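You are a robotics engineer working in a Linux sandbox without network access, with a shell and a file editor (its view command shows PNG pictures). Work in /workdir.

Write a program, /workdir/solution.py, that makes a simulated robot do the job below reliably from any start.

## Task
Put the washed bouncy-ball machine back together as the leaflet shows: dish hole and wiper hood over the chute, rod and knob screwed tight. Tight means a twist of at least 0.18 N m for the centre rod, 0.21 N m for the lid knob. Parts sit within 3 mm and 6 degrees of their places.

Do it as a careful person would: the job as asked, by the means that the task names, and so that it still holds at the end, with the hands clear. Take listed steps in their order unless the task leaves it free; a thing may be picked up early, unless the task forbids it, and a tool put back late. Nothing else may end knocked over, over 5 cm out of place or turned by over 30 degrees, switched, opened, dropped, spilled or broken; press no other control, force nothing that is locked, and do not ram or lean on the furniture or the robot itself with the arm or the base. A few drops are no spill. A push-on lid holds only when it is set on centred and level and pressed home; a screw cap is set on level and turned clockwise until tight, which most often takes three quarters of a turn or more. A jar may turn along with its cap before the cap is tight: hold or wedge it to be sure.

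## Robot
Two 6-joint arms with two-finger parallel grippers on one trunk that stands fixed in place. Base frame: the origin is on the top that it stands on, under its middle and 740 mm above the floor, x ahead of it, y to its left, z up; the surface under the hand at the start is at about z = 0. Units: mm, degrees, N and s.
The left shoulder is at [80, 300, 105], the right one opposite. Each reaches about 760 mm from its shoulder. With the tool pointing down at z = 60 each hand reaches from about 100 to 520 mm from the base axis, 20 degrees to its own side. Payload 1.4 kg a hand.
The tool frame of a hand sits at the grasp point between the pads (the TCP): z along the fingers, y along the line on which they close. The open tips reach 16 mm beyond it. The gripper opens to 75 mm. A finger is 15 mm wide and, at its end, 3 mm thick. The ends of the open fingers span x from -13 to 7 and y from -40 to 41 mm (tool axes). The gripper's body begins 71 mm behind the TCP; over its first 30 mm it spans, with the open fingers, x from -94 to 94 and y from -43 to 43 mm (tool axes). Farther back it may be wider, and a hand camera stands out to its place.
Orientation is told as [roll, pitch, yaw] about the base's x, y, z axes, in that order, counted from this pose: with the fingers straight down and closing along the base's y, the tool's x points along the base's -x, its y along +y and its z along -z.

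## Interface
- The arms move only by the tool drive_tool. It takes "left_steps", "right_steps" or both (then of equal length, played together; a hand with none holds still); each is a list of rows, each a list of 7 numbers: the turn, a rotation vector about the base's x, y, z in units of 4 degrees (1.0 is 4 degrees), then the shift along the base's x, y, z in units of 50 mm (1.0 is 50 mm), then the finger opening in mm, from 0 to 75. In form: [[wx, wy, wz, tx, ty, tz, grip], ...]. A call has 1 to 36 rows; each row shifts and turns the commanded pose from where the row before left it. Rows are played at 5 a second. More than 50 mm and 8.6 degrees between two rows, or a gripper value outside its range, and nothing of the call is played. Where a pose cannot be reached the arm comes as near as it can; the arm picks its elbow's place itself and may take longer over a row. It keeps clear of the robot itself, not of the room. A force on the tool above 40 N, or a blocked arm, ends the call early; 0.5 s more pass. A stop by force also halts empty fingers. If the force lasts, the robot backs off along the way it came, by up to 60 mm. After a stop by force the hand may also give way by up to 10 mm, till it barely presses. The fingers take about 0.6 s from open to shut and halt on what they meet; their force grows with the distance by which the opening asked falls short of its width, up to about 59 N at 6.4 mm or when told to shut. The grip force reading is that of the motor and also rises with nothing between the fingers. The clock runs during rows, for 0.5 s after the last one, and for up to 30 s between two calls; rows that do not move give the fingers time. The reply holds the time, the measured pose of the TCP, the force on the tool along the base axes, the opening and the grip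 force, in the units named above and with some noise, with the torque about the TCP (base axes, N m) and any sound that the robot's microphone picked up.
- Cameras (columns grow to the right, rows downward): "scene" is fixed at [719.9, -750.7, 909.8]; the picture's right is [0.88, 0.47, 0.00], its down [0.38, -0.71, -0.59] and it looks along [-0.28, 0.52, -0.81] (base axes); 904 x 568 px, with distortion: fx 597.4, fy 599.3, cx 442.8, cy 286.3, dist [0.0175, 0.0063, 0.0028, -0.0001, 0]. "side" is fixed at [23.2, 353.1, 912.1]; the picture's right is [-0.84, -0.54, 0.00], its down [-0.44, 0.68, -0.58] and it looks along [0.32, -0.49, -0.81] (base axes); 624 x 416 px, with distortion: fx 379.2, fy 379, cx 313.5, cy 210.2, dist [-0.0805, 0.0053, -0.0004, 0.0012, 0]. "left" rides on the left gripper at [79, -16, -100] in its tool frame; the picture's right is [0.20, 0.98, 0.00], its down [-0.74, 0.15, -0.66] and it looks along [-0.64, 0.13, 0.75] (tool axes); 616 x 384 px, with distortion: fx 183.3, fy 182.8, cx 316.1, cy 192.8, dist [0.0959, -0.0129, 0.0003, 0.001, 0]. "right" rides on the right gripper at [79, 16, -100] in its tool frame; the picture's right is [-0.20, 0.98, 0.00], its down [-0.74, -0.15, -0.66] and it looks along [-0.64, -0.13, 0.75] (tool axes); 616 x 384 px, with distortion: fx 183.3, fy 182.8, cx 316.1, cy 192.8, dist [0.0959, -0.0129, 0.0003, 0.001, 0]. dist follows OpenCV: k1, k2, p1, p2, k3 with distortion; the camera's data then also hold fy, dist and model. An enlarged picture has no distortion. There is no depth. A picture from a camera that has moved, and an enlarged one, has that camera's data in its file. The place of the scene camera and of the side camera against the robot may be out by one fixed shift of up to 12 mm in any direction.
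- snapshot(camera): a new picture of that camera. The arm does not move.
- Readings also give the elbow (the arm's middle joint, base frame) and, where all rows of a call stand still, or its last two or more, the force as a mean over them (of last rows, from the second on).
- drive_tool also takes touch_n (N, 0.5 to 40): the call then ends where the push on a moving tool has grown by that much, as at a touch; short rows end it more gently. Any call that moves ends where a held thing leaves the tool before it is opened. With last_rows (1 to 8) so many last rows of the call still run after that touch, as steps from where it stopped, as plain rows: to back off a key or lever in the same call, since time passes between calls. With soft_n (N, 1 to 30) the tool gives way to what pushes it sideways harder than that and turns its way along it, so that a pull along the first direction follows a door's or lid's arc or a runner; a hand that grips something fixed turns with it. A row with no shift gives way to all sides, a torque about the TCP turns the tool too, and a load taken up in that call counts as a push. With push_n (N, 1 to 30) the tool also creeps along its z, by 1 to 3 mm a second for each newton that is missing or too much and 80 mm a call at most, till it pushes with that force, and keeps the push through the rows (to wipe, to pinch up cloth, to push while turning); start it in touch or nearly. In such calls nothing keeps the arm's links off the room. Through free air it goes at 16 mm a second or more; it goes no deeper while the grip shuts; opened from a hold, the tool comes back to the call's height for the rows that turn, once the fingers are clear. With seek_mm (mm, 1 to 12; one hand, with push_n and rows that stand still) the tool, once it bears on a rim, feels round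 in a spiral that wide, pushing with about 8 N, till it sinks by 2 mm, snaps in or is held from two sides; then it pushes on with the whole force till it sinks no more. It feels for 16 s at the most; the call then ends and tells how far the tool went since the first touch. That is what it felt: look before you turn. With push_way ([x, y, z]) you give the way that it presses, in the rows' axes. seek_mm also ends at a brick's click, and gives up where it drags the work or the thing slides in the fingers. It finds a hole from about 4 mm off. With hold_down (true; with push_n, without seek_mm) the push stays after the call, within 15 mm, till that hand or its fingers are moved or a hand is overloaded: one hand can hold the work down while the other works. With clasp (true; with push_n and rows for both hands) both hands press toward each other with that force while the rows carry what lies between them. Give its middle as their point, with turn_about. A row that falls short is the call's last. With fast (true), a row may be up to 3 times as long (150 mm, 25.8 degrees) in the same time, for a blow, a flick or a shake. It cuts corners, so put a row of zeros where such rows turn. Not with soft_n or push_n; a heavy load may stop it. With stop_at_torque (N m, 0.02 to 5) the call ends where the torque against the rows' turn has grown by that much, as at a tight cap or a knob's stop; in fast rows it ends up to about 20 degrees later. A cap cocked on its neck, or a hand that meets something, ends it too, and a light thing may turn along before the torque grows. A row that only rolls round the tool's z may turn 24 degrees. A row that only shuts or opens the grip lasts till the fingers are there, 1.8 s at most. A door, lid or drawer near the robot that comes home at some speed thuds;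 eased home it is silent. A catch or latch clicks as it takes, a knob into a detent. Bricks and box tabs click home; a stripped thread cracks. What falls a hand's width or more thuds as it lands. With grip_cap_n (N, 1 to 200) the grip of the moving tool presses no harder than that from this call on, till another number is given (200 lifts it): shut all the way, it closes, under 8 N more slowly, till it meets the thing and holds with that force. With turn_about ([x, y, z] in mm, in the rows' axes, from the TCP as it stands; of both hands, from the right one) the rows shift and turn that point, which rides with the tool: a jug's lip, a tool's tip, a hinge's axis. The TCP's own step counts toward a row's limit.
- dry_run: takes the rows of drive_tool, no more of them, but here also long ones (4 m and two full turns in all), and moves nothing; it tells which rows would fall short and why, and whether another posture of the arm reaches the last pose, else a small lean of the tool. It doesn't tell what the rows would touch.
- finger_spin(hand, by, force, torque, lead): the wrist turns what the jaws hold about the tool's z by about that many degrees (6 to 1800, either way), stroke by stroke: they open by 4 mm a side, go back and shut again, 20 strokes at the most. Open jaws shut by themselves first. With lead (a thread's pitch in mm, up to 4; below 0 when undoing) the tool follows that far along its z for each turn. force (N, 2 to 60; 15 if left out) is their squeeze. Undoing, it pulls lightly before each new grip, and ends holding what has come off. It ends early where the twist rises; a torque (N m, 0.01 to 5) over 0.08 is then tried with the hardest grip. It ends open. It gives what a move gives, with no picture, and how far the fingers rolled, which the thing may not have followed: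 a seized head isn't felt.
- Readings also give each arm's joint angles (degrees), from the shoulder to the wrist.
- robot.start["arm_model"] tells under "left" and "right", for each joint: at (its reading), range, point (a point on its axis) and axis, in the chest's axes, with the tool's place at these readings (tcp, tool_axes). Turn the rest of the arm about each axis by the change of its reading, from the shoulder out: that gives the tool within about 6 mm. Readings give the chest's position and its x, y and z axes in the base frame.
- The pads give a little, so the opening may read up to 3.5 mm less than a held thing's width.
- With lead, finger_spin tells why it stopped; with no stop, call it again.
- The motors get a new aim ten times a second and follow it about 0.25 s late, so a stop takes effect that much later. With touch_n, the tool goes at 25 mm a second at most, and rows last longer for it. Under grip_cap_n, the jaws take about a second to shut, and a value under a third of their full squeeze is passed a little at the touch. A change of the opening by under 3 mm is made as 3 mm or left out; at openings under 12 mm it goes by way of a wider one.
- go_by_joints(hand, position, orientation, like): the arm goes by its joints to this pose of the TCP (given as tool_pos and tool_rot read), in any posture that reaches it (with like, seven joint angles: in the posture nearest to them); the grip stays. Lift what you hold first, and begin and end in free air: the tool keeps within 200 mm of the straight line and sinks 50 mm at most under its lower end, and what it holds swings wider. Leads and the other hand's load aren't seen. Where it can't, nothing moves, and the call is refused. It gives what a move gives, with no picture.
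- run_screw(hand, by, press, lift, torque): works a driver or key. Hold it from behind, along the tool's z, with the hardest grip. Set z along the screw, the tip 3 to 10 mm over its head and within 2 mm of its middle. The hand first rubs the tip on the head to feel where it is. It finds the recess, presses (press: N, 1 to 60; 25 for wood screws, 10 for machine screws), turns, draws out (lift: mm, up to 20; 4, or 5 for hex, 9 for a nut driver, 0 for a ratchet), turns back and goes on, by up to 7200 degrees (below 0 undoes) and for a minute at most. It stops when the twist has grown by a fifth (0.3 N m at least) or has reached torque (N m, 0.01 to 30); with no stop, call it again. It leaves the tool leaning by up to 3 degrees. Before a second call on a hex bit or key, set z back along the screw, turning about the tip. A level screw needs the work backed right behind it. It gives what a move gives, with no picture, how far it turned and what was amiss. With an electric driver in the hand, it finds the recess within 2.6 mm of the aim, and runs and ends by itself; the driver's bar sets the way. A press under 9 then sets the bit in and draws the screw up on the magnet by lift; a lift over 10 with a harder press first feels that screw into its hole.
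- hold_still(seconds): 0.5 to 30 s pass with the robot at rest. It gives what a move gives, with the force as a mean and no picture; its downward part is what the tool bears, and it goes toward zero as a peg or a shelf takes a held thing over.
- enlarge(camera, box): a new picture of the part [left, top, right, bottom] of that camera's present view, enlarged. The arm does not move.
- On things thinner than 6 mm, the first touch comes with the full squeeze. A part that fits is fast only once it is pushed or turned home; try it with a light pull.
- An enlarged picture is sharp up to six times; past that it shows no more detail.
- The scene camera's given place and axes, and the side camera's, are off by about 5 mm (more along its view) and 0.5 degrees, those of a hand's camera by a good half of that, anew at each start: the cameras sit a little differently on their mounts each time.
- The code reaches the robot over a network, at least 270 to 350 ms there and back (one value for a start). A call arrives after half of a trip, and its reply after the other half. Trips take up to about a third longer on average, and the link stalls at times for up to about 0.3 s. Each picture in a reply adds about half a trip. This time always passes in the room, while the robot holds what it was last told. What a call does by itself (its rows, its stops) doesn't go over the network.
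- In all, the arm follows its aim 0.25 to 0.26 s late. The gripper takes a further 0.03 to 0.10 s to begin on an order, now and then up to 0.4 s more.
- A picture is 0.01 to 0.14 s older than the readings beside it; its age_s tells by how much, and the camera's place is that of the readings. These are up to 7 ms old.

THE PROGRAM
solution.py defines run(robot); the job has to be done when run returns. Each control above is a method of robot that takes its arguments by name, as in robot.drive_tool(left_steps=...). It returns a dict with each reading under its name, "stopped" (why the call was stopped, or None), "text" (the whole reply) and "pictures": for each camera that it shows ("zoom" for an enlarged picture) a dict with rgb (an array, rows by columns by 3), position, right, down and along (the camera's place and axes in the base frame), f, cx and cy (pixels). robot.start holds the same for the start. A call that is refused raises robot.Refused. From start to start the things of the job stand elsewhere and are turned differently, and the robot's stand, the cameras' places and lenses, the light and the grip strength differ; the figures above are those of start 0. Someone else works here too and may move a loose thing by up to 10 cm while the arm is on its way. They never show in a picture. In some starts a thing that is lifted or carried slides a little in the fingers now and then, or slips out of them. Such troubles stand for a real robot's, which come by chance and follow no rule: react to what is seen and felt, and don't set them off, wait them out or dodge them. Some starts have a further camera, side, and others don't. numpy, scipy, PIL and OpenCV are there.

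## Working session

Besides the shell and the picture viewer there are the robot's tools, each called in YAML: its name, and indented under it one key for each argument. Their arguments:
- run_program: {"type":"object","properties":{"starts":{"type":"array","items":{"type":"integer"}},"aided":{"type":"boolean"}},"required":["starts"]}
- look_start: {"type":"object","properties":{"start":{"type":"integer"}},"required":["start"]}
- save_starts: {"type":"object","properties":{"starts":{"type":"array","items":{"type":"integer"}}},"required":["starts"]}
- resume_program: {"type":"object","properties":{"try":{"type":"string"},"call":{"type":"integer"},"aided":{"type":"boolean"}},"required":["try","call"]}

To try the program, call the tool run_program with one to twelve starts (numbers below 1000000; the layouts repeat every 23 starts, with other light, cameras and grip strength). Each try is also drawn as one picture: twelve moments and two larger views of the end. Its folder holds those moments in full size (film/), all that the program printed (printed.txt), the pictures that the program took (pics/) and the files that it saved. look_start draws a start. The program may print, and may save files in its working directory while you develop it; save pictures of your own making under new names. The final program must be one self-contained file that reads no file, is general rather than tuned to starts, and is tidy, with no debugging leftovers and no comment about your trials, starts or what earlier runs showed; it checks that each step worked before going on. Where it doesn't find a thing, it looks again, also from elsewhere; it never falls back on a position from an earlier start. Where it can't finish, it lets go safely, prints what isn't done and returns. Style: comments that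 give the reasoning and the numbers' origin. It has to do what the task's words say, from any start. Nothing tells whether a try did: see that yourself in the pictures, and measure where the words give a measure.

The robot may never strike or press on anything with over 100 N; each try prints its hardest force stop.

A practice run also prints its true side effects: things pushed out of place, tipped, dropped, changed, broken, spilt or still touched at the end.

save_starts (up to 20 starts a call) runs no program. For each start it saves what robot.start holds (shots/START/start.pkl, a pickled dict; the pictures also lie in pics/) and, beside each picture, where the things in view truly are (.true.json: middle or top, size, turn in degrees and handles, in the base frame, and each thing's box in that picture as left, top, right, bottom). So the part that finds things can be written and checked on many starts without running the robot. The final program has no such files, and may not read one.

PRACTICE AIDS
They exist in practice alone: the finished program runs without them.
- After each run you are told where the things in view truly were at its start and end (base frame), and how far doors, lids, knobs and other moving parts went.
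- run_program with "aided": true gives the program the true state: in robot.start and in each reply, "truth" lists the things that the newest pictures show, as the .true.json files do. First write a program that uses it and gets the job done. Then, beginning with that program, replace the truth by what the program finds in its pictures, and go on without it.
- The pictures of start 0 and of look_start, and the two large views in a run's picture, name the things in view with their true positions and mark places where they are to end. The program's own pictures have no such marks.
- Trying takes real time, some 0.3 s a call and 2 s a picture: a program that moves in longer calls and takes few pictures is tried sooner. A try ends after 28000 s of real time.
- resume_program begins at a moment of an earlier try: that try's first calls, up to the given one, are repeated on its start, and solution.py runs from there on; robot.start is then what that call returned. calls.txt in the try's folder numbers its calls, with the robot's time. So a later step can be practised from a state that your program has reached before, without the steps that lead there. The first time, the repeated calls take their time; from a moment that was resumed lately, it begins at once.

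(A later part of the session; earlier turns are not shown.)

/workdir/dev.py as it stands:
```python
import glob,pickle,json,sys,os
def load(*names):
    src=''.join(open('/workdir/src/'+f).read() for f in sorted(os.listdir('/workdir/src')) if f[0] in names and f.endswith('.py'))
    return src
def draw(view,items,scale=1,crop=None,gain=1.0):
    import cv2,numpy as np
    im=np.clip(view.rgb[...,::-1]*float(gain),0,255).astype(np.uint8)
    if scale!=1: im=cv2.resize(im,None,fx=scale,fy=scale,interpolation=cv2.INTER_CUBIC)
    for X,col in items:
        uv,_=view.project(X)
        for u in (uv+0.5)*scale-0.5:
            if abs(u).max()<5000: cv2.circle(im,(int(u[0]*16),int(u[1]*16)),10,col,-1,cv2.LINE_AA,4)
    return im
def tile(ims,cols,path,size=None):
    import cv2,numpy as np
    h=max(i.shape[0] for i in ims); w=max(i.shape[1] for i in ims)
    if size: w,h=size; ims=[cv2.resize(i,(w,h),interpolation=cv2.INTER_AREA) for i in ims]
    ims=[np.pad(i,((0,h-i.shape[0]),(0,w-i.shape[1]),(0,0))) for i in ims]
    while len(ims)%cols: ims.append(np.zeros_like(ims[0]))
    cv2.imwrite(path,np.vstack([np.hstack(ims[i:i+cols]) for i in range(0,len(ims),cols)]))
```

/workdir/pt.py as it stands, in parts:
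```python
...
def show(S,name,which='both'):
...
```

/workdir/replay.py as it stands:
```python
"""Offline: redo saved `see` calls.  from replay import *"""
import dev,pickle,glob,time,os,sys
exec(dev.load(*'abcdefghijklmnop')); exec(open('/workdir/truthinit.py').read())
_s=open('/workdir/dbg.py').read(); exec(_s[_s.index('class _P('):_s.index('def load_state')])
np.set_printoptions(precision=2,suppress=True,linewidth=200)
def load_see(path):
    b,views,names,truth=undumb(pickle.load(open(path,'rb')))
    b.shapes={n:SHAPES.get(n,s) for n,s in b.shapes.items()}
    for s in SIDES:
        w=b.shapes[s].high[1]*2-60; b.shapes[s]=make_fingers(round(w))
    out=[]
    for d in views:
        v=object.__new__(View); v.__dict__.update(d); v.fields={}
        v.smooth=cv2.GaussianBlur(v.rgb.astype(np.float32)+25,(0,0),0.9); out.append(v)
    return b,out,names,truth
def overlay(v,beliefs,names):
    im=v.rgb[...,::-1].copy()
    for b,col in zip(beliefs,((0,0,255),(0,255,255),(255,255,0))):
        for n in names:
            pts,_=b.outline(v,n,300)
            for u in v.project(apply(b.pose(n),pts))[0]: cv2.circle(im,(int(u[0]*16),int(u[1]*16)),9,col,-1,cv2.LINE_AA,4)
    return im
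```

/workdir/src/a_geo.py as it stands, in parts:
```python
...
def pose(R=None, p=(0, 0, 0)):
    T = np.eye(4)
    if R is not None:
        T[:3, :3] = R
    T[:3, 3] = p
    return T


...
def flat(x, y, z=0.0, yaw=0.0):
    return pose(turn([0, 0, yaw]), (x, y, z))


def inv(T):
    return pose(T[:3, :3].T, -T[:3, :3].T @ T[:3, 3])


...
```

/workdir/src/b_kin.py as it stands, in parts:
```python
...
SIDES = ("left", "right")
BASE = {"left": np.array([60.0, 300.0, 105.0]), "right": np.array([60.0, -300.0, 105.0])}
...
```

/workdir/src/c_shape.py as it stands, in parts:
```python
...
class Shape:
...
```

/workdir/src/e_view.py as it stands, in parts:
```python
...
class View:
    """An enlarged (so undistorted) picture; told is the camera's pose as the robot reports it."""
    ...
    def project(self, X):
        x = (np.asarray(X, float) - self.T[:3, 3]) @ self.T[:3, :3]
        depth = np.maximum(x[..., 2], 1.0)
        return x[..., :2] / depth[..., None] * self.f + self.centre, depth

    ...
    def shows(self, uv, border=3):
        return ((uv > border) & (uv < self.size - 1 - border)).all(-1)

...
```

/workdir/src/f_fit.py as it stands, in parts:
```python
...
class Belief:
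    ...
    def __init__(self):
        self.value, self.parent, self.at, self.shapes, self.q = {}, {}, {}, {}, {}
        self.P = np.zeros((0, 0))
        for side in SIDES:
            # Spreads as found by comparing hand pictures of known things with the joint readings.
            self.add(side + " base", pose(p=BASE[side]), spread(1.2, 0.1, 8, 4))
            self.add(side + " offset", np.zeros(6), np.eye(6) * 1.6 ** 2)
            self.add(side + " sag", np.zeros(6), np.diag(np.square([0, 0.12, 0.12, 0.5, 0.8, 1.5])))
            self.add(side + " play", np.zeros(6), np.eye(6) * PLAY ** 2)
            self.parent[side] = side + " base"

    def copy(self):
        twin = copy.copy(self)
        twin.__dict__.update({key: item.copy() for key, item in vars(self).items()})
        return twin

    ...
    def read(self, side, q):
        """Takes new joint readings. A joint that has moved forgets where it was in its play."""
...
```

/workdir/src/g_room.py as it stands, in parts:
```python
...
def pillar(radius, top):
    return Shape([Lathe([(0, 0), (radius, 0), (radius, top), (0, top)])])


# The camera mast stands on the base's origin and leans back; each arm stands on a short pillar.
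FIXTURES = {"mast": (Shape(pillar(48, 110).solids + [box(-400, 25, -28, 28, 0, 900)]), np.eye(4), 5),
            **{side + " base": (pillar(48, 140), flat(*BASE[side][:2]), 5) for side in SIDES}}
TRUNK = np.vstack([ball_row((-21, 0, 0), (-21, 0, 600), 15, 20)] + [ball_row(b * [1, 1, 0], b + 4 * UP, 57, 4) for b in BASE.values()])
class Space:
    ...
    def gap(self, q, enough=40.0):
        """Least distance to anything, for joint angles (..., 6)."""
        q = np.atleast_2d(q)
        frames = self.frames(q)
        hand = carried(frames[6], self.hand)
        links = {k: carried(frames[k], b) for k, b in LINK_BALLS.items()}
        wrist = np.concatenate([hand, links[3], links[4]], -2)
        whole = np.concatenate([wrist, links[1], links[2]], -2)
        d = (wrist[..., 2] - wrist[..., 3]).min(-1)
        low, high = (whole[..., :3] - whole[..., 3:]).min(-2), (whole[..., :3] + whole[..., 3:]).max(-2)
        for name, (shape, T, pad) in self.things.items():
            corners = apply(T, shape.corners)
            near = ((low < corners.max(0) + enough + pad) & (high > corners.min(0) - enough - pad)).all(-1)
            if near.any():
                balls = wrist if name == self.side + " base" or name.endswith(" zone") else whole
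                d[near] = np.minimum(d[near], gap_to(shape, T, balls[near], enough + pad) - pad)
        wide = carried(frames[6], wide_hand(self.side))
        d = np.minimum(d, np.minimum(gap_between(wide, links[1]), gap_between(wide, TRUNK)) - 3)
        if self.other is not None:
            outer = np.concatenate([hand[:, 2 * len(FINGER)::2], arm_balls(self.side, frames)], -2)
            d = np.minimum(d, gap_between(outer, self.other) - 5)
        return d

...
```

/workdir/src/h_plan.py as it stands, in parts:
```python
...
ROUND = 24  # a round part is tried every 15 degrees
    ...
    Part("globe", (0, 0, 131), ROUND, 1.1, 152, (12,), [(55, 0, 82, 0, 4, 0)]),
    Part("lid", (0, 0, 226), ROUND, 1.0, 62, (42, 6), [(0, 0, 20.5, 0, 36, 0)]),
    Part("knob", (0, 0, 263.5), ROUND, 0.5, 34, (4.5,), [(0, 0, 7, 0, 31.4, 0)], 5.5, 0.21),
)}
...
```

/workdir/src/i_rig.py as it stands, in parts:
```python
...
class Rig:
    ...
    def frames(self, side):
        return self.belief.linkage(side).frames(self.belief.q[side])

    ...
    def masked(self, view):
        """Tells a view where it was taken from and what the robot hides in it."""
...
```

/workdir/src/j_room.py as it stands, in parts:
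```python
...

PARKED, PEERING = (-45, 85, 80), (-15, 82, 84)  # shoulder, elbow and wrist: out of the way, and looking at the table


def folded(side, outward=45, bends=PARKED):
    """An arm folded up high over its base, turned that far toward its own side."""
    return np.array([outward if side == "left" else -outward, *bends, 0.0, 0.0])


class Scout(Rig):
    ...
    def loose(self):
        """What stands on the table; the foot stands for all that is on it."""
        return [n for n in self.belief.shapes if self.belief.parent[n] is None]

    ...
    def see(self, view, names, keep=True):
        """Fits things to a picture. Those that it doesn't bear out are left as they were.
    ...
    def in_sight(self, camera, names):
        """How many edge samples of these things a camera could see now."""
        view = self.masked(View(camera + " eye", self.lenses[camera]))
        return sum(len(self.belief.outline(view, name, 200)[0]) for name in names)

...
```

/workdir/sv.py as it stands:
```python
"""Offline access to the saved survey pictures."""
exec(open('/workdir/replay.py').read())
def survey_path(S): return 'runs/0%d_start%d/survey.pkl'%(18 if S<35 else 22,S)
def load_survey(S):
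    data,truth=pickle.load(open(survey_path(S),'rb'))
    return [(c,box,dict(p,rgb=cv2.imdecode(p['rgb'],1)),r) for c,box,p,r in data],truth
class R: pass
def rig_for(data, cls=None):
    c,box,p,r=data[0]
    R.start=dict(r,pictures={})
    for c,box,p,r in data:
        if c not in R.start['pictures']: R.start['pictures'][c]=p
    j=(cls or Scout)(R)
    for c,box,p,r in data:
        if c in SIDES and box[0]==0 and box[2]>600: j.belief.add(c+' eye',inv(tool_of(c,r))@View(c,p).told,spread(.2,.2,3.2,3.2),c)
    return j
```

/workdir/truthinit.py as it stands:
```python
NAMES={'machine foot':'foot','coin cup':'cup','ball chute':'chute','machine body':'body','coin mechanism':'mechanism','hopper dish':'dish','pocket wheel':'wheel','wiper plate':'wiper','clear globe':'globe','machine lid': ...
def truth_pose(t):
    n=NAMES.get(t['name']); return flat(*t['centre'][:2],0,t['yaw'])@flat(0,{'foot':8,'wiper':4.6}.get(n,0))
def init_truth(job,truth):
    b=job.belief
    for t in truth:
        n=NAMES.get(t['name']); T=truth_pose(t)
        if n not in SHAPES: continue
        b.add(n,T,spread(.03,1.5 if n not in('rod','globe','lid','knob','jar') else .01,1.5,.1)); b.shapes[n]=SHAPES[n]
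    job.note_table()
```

View /workdir/view/a.png

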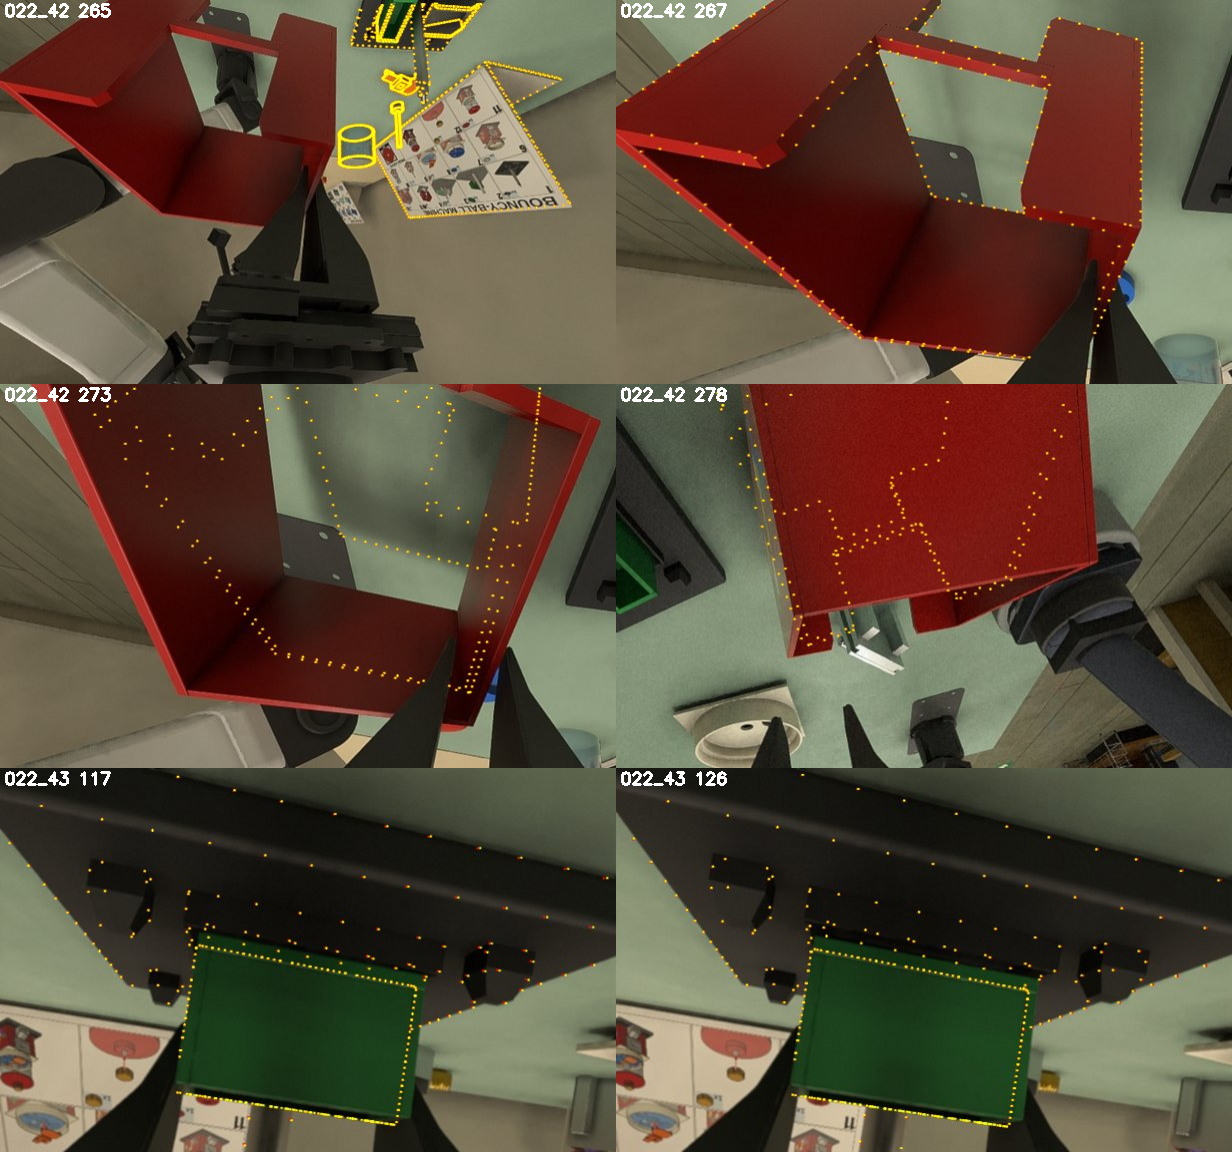

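```bash
cd /workdir; cat plantest.py pt.py; cat > /tmp/t.py <<'E'
exec(open('sv.py').read())
ims=[]
for S in (45,23):
  data,truth=load_survey(S); j=rig_for(data); init_truth(j,truth.values())
  for c,box,p,r in data:
    if c=='scene' and box[0]==0 and box[2]>600:
        v=j.masked(View(c+' eye',p)); j.see(v,sorted(j.loose(),key=lambda n:-j.in_sight(c,[n]))); T=j.belief.pose('scene eye'); told=v.told
  x,y=np.meshgrid(np.arange(-100,200,.8),np.arange(-500,500,.8),indexing='ij'); X=np.dstack([x,y,0*x+2]); out=np.zeros(x.shape+(3,),np.uint8)
  for c,box,p,r in data:
    if c=='scene':
        v=View(c+' eye',p); v.T=T@inv(told)@v.told; uv=v.project(X)[0].astype(np.float32); m=v.shows(uv,0)
        out[m]=cv2.remap(v.rgb,uv,None,cv2.INTER_LINEAR)[m]
  out=np.clip(out[...,::-1]*1.8,0,255).astype(np.uint8).copy()
  for s in (1,-1):
    cv2.rectangle(out,(int((s*300-100+500)/.8),int((24+100)/.8)),(int((s*300+100+500)/.8),int((96+100)/.8)),(0,255,255),1)
  cv2.circle(out,(625,125),60,(0,255,255),1)
  ims.append(out)
cv2.imwrite('view/a.png',np.vstack(ims))
E
python3 - < /tmp/t.py
```

```text
import dev,pickle,json,glob,time,os
exec(dev.load(*'abcdefghijklmnop')); exec(open('truthinit.py').read())
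np.set_printoptions(precision=2,suppress=True,linewidth=200)
class R: pass
for S in eval(os.environ.get('S','range(23)')):
    r=R(); r.start=pickle.load(open(f'shots/{S}/start.pkl','rb'))
    tr={}
    for f in glob.glob(f'shots/{S}/pics/*.true.json'):
        for t in json.load(open(f))['things']: tr[t['name']]=t
    j=Job(r); init_truth(j,tr.values()); line='%2d'%S; t=time.time()
    for n,p in list(PARTS.items())[1:]:
        if os.environ.get('N') and n not in os.environ['N']: j.belief.add(n,raised(p.seat,-p.thread),spread(1,1,1,1),'foot'); j.machine.append(n); continue
        if n not in j.belief.at: line+=' %s:??'%n[:3]; continue
        line+=' %s:'%n[:3]
        for k in range(3):
            try: leg=j.plan(p)
            except Trouble:
                th=j.things([n]); c=lambda s:min(v.min() for v in s.costs().values())
                line+='--(%.0f,%.0f)'%(c(j.stand(p,j.belief.pose(n),th)),c(j.seat_stand(p,j.belief.pose('foot'),th))); break
            line+='%s%d'%(leg.side[0],leg.grasp.lean)
            if leg.spot is None: break
            j.belief.value[n]=leg.spot; line+='>'
        j.belief.add(n,raised(p.seat,-p.thread),spread(1,1,1,1),'foot'); j.machine.append(n)
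        if p.tight:
            try: sw,leg=j.plan_screw(p); line+='[%d%s%d]'%(sw,leg.side[0],leg.grasp.lean)
            except Trouble: line+='[--]'
    print(line,round(time.time()-t),flush=True)
import dev,pickle,json,glob,time,os
exec(dev.load(*'abcdefghijklmnop')); exec(open('truthinit.py').read())
np.set_printoptions(precision=1,suppress=True,linewidth=200)
class R: pass
def job_at(S,name=None):
    r=R(); r.start=pickle.load(open(f'shots/{S}/start.pkl','rb'))
    tr={t['name']:t for f in glob.glob(f'shots/{S}/pics/*.true.json') for t in json.load(open(f))['things']}
    j=Job(r); init_truth(j,tr.values())
    for n,p in list(PARTS.items())[1:]:
        if n==name or name is None: break
        j.belief.add(n,p.seat,spread(1,1,1,1),'foot'); j.machine.append(n)
    return j
def desc(g): return '(%.0f,%.0f,z%g b%.0f l%d)'%(*(g.T[:2,3]+9*g.T[:2,2]),g.low,np.degrees(np.arctan2(g.T[1,1],g.T[0,1])),g.lean)
def why(j,st,side,g,k):
    sp=st.space(side,getattr(st.part.grasps[g],st.opening)); q=st.q[side][g,k]; full=sp.things; out={}
    sp.things={}; out['self/table']=sp.gap(q).min()
    for n in full:
        sp.things={n:full[n]}; d=sp.gap(q).min()
        if d<out['self/table']: out[n]=d
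    sp.things=full
    return {n:round(d) for n,d in out.items() if d<=2}
def show(S,name,which='both'):
    j=job_at(S,name); p=PARTS[name]; th=j.things([name]); print('==',S,name,j.belief.pose(name)[:2,3],round(yaw_of(j.belief.pose(name))),'foot',j.belief.pose('foot')[:2,3],round(yaw_of(j.belief.pose('foot'))),'spots',len(j.free_spots(p,th)))
    for lab,st in (('here',j.stand(p,j.belief.pose(name),th)),('seat',j.seat_stand(p,j.belief.pose('foot'),th))):
        if which not in('both',lab): continue
        ok=[(round(c,1),s[0]+desc(p.grasps[g])) for s,cs in st.costs().items() for g,c in enumerate(cs) if np.isfinite(c)]
        print(lab,len(ok),*[o[1] for o in sorted(ok)[:9]])
        if not ok:
            bad=[(s[0]+desc(p.grasps[g]),why(j,st,s,g,k)) for s in SIDES for g,k in zip(*np.nonzero(np.isfinite(st.bound[s])))]
            for b in sorted(bad,key=lambda b:-min(b[1].values()))[:5]: print('    ',*b)
```

View /workdir/view/a.png

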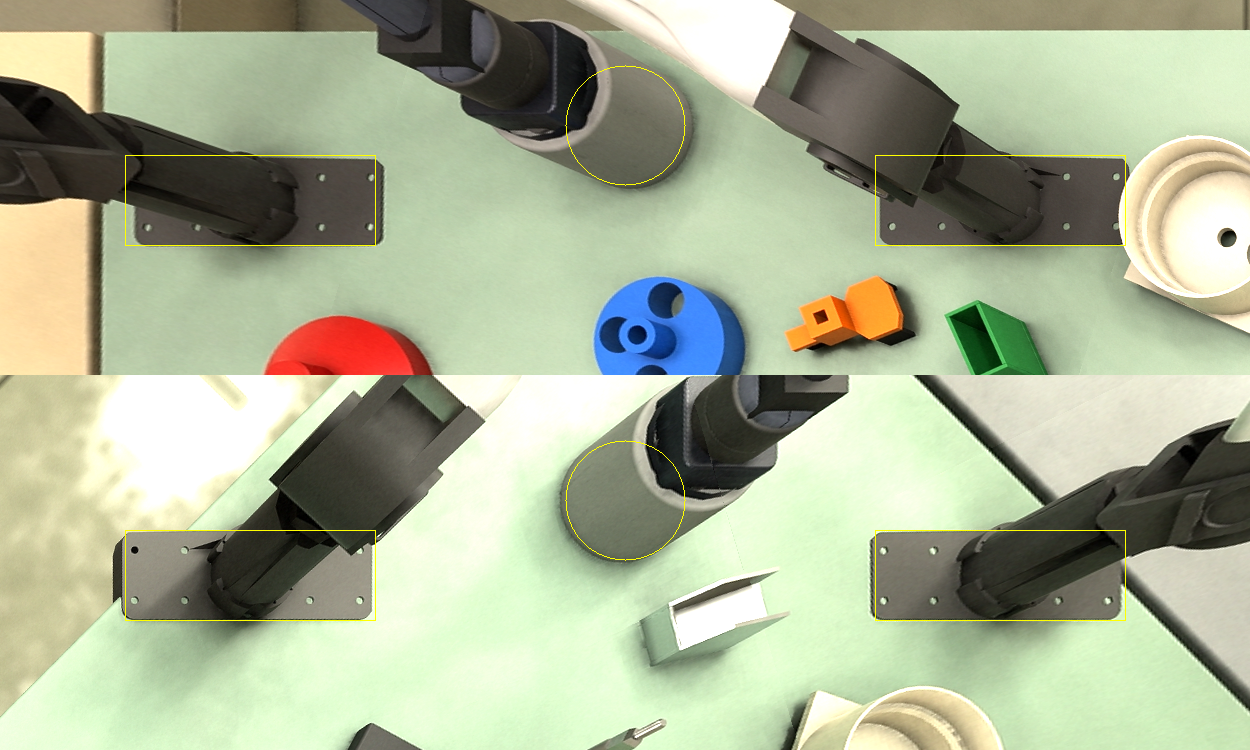

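```bash
cd /workdir; python3 - <<'E'
def sub(p,*pairs):
    s=open(p).read()
    for a,b in zip(pairs[::2],pairs[1::2]):
        assert s.count(a)==1,(p,a,s.count(a))
        s=s.replace(a,b)
    open(p,'w').write(s)
import inspect
open('ed.py','w').write('''def sub(p,*pairs):
    s=open('/workdir/src/'+p+'.py').read()
    for a,b in zip(pairs[::2],pairs[1::2]):
        assert s.count(a)==1,(p,a,s.count(a))
        s=s.replace(a,b)
    open('/workdir/src/'+p+'.py','w').write(s)
def between(p,a,b,new):
    s=open('/workdir/src/'+p+'.py').read(); i=s.index(a); k=s.index(b,i) if b else len(s)
    open('/workdir/src/'+p+'.py','w').write(s[:i]+new+s[k:])
''')
exec(open('ed.py').read())
sub('g_room','''# The camera mast stands on the base's origin and leans back; each arm stands on a short pillar.''',
 '''# The camera mast stands on the base's origin and leans back; each arm stands on a short pillar and a plate.''',
 '''(pillar(48, 140), flat(*BASE[side][:2]), 5) for side in SIDES}}''','''(Shape(pillar(48, 140).solids + [box(-36, 36, -100, 100, 0, 65)]), flat(*BASE[side][:2]), 3)
               for side in SIDES}}''',
 '''        d = (wrist[..., 2] - wrist[..., 3]).min(-1)
''','''        # With the wrist right over the first joint, the arm would whip round.
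        d = np.minimum((wrist[..., 2] - wrist[..., 3]).min(-1), ((frames[4] - frames[0])[:, :3, 3] * frames[0][:, :3, 0]).sum(-1) - 45)
''')
sub('j_room','(-45, 85, 80), (-15, 82, 84)','(-25, 68, 80), (-15, 82, 84)','outward=45','outward=55')
sub('f_fit','np.zeros(6), np.eye(6) * 1.6 ** 2)','np.zeros(6), np.diag(np.square([1.6, 1.6, 1.6, 2, 1.6, 3])))','[0, 0.12, 0.12, 0.5, 0.8, 1.5]','[0, 0.1, 0.1, 0.4, 0.8, 3]')
sub('h_plan','(0, 0, 226)','(0, 0, 224)','ROUND, 1.0, 62, (42, 6)','ROUND, 1.0, 64, (44, 6)','(0, 0, 263.5), ROUND, 0.5, 34, (4.5,), [(0, 0, 7, 0, 31.4, 0)], 5.5','(0, 0, 260), ROUND, 0.5, 36, (8,), [(0, 0, 7, 0, 31.4, 0)], 4')
E
(S='range(0,23,2)' python3 - < plantest.py > /tmp/a1 2>&1 & S='range(1,23,2)' python3 - < plantest.py > /tmp/a2 2>&1; wait); sort -n /tmp/a1 /tmp/a2
```

```text
 0 cup:r-30 chu:r36 bod:l20>r52 mec:l10>r28 dis:l10>r36 whe:r28 wip:r52 rod:r44[90r52] glo:r52 lid:r52 kno:r44[90l76] 8
 1 cup:l-10>r-10 chu:r44>l36 bod:l36>l44 mec:l28 dis:l0>l28 whe:l28 wip:r28 rod:l36[90r52] glo:r52 lid:r44 kno:l44[65l52] 11
 2 cup:l36>l-30 chu:r0>r36 bod:l44 mec:l20 dis:l0>l28 whe:r28 wip:r0>r36 rod:r36[120r52] glo:r52 lid:r44 kno:r44[90l60] 12
 3 cup:l44 chu:--(0,inf) bod:l60 mec:l0>l44 dis:l28 whe:l28 wip:r0>l28 rod:l44[120r60] glo:r10>l52 lid:l44 kno:l44[90l60] 8
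 4 cup:r-10 chu:r-10 bod:l20>r44 mec:r20 dis:r28 whe:r28 wip:r28 rod:r36[90r52] glo:r52 lid:r44 kno:r44[90r60] 3
 5 cup:r-10 chu:l36 bod:l60 mec:r28 dis:r28 whe:r28 wip:r36 rod:r36[120l60] glo:r52 lid:r44 kno:r44[120l76] 2
 6 cup:--(0,0) chu:l36 bod:l20>l44 mec:r28 dis:l28 whe:r0>r28 wip:l44 rod:r36[120r60] glo:r10>l52 lid:r52 kno:l44[90l60] 11
 7 cup:l-10 chu:l-10 bod:--(0,0) mec:l0>l20 dis:l28 whe:l28 wip:l28 rod:l36[90l52] glo:l52 lid:l52 kno:l44[90l76] 4
 8 cup:r-10 chu:l44>r-10 bod:l10>l52 mec:l20>r28 dis:l44 whe:r28 wip:r44 rod:r36[90r52] glo:r52 lid:r44 kno:r44[90r68] 7
 9 cup:l-20 chu:r36 bod:l44 mec:r36 dis:l36 whe:l28 wip:r0>l28 rod:r36[120r60] glo:l52 lid:l52 kno:r52[120r76] 4
10 cup:--(0,0) chu:r36 bod:l60 mec:r10>r28 dis:l36 whe:r0>r28 wip:r36 rod:r36[120r52] glo:r52 lid:r44 kno:r44[90l60] 13
11 cup:r-10 chu:r36 bod:l36>r36 mec:r28 dis:r28 whe:r28 wip:r36>l44 rod:r36[90r52] glo:r52 lid:r44 kno:r44[90l76] 4
12 cup:l0>r-30 chu:l-10 bod:r52 mec:l10>r28 dis:l44 whe:r-20 wip:r0>r28 rod:r36[120r52] glo:r52 lid:r44 kno:r44[90r60] 9
13 cup:l-10 chu:l10>l-10 bod:l20>l52 mec:--(0,inf) dis:l28 whe:l36 wip:l0>l36 rod:l36[65r84] glo:--(0,inf) lid:l52 kno:l52[30r84] 5
14 cup:r52 chu:--(0,inf) bod:l44 mec:l36 dis:l10>l28 whe:l28 wip:l44 rod:r36[120l52] glo:r20>l52 lid:l52 kno:l44[90l60] 6
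15 cup:r-10 chu:r0 bod:l20>r52 mec:r20 dis:r28 whe:r28 wip:--(inf,0) rod:r36[90r52] glo:--(inf,1) lid:r44 kno:r44[90l76] 5
16 cup:l-20 chu:--(0,inf) bod:l44 mec:l36 dis:l28 whe:r0>r28 wip:r28 rod:r36[120r52] glo:r52 lid:r44 kno:r44[90l60] 7
17 cup:r52 chu:r52>l36 bod:l20>r44 mec:l0>l28 dis:l28 whe:l28 wip:r44 rod:r36[120l52] glo:r52 lid:r44 kno:l44[90l60] 7
18 cup:r-10 chu:r-10>r36 bod:r44>r36 mec:l44 dis:r44 whe:r28 wip:r28 rod:r36[90r52] glo:r52 lid:r44 kno:r44[65r52] 5
19 cup:--(inf,0) chu:r0>r0 bod:l28>l52 mec:l44 dis:l36 whe:r28 wip:r20 rod:r36[90l52] glo:r52 lid:r44 kno:r44[90l68] 8
20 cup:l44 chu:l28>r-10 bod:l44 mec:l36 dis:r28 whe:r10>r28 wip:r28 rod:r36[120l52] glo:r52 lid:r44 kno:r52[90l60] 6
21 cup:r10>r-10 chu:r28>l36 bod:l20>r44 mec:l28>r20 dis:r28 whe:r28 wip:r28 rod:r36[90l52] glo:r52 lid:r44 kno:r44[90l60] 7
22 cup:l-10 chu:l36 bod:l44 mec:l28>r44 dis:l28 whe:l28 wip:r20>l28 rod:l36[90l52] glo:l52 lid:l44 kno:l44[90r76] 4
```

```bash
cd /workdir; cat > /tmp/t.py <<'E'
exec(open('pt.py').read())
for a in ((15,'wiper','here'),(15,'globe','here'),(19,'cup','here'),(6,'cup'),(10,'cup'),(7,'body'),(3,'chute','seat'),(16,'chute','seat'),(14,'chute','seat')): show(*a)
E
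python3 - < /tmp/t.py | cut -c1-260
```

```text
== 15 wiper [ 623.6 -219. ] -90 foot [ 317.6 -200.6] -125 spots 59
here 0
     r(0,0,z11 b180 l52) {'rod': 0}
     r(0,0,z15 b180 l52) {'rod': 0}
     r(0,0,z11 b180 l44) {'rod': -2}
     r(0,0,z15 b180 l44) {'rod': -2}
     r(0,0,z11 b180 l36) {'rod': -4}
== 15 globe [ 733. -410.] 12 foot [ 317.6 -200.6] -125 spots 57
here 0
== 19 cup [ 582. -129.] -52 foot [ 322.1 -132.1] 98 spots 34
here 0
     r(0,0,z17 b0 l28) {'leaflet': 1}
     r(0,0,z17 b180 l28) {'leaflet': 1}
     r(0,0,z24 b0 l28) {'leaflet': 1}
     r(0,0,z24 b180 l28) {'leaflet': 1}
     r(0,12,z25 b-90 l60) {'self/table': 1}
== 6 cup [137. 122.] 174 foot [311.   58.4] -87 spots 41
here 158 l(-17,0,z22 b-90 l0) l(-17,0,z22 b-90 l10) l(-17,0,z22 b-90 l20) l(-17,0,z22 b-90 l28) l(-17,0,z22 b-90 l36) l(-17,0,z22 b90 l-10) l(-17,0,z22 b90 l0) l(-17,0,z22 b90 l10) l(-17,0,z22 b90 l20)
seat 1 l(0,12,z25 b90 l60)
== 10 cup [128. -79.] 149 foot [316.  -35.1] -91 spots 40
here 147 l(0,0,z17 b0 l10) l(0,0,z17 b0 l20) l(0,0,z17 b0 l28) l(0,0,z17 b0 l36) l(0,0,z17 b180 l10) l(0,0,z17 b180 l20) l(0,0,z17 b180 l28) l(0,0,z17 b180 l36) l(0,0,z24 b0 l10)
seat 5 l(0,12,z25 b90 l60) l(-17,0,z22 b90 l60) l(17,0,z22 b-90 l60) r(-17,0,z22 b90 l60) r(17,0,z22 b-90 l60)
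== 7 body [616. 289.] 179 foot [305.4 223. ] -3 spots 9
here 4 l(0,54,z76 b-90 l36) l(0,54,z76 b-90 l44) l(0,54,z76 b-90 l52) l(0,54,z76 b-90 l60)
seat 11 l(0,54,z76 b90 l36) l(0,54,z76 b90 l44) l(0,54,z76 b90 l52) l(0,54,z76 b90 l60) r(-54,0,z76 b180 l60) r(-54,25,z82 b180 l68) r(-54,25,z82 b180 l76) r(54,25,z82 b180 l76) r(-54,25,z82 b180 l60)
== 3 chute [162. 136.] -118 foot [372.  84.] 90 spots 36
seat 0
     l(0,-31,z8 b-90 l20) {'foot': 2}
     l(0,-31,z8 b-90 l28) {'foot': 2}
     l(0,5,z12 b0 l0) {'foot': 0}
     l(0,0,z21 b0 l10) {'foot': -1}
     l(0,-10,z17 b0 l10) {'foot': -1}
== 16 chute [555.  93.] 143 foot [336.1 -50.4] 100 spots 35
seat 0
     l(0,-31,z8 b-90 l20) {'foot': 2}
     l(0,-31,z8 b-90 l28) {'foot': 2}
     r(0,0,z21 b0 l0) {'foot': 2}
     r(0,-31,z8 b90 l20) {'foot': 2}
     r(0,-31,z8 b90 l28) {'foot': 2}
== 14 chute [516.   6.] -41 foot [349.   13.7] 85 spots 31
seat 0
     l(0,-31,z8 b-90 l20) {'foot': 2}
     l(0,-31,z8 b-90 l28) {'foot': 2}
     r(0,-31,z8 b90 l20) {'foot': 2}
     r(0,-31,z8 b90 l28) {'foot': 2}
     l(0,0,z21 b0 l10) {'foot': -1}
```

View /workdir/view/layouts.png

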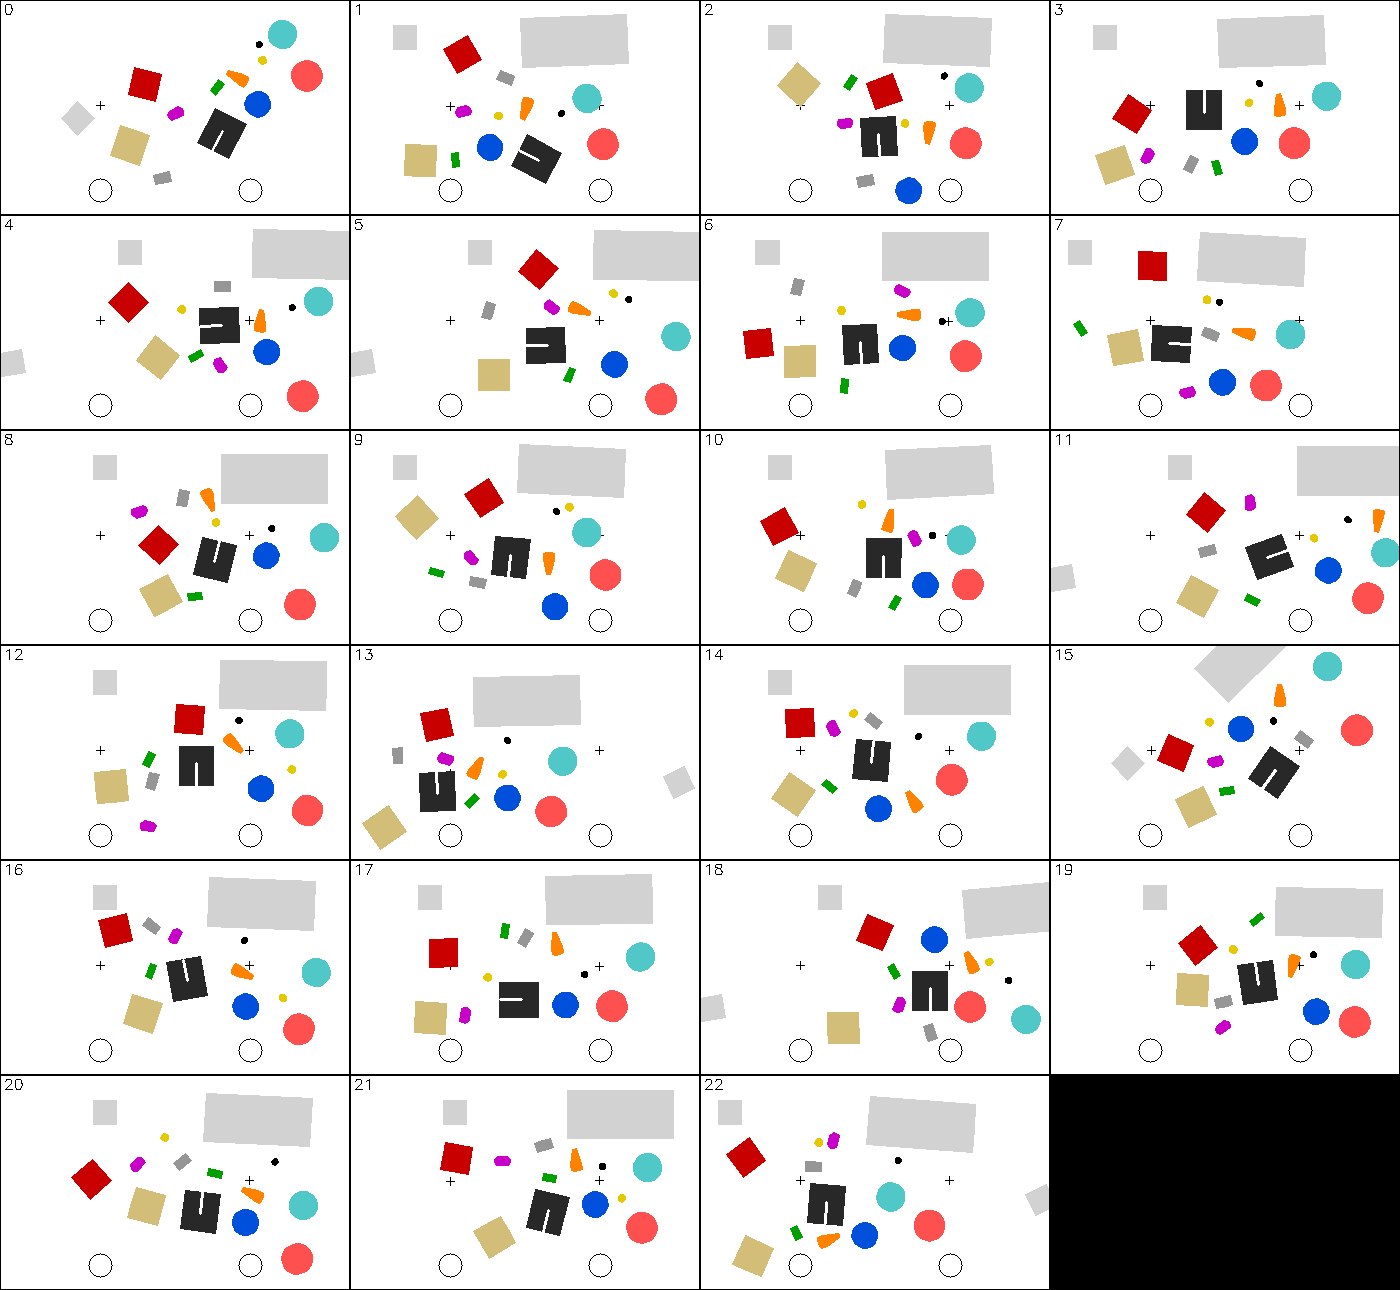

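```bash
cd /workdir; wc -l src/*.py; ls
```

```text
   83 src/a_geo.py
   97 src/b_kin.py
  139 src/c_shape.py
  101 src/d_parts.py
  100 src/e_view.py
  229 src/f_fit.py
  168 src/g_room.py
  137 src/h_plan.py
  159 src/i_rig.py
  209 src/j_room.py
  337 src/k_job.py
 1759 total
armdata.py
armdata5844.pkl
armdata5845.pkl
armfit.pkl
armfit.py
armmodel.py
armmodel2.py
calib0.py
cams0.pkl
data0.py
dbg.py
dev.py
dims.json
dims.py
dims1.json
ed.py
fingerfit.py
mk.py
mock.py
old
pics
plantest.py
prog_aided.py
prog_dry.py
prog_fr.py
prog_head.py
prog_r.py
prog_screw.py
pt.py
replay.py
runs
sheet.py
sheet2.py
shots
solution.py
src
start0
sv.py
truthinit.py
view
```

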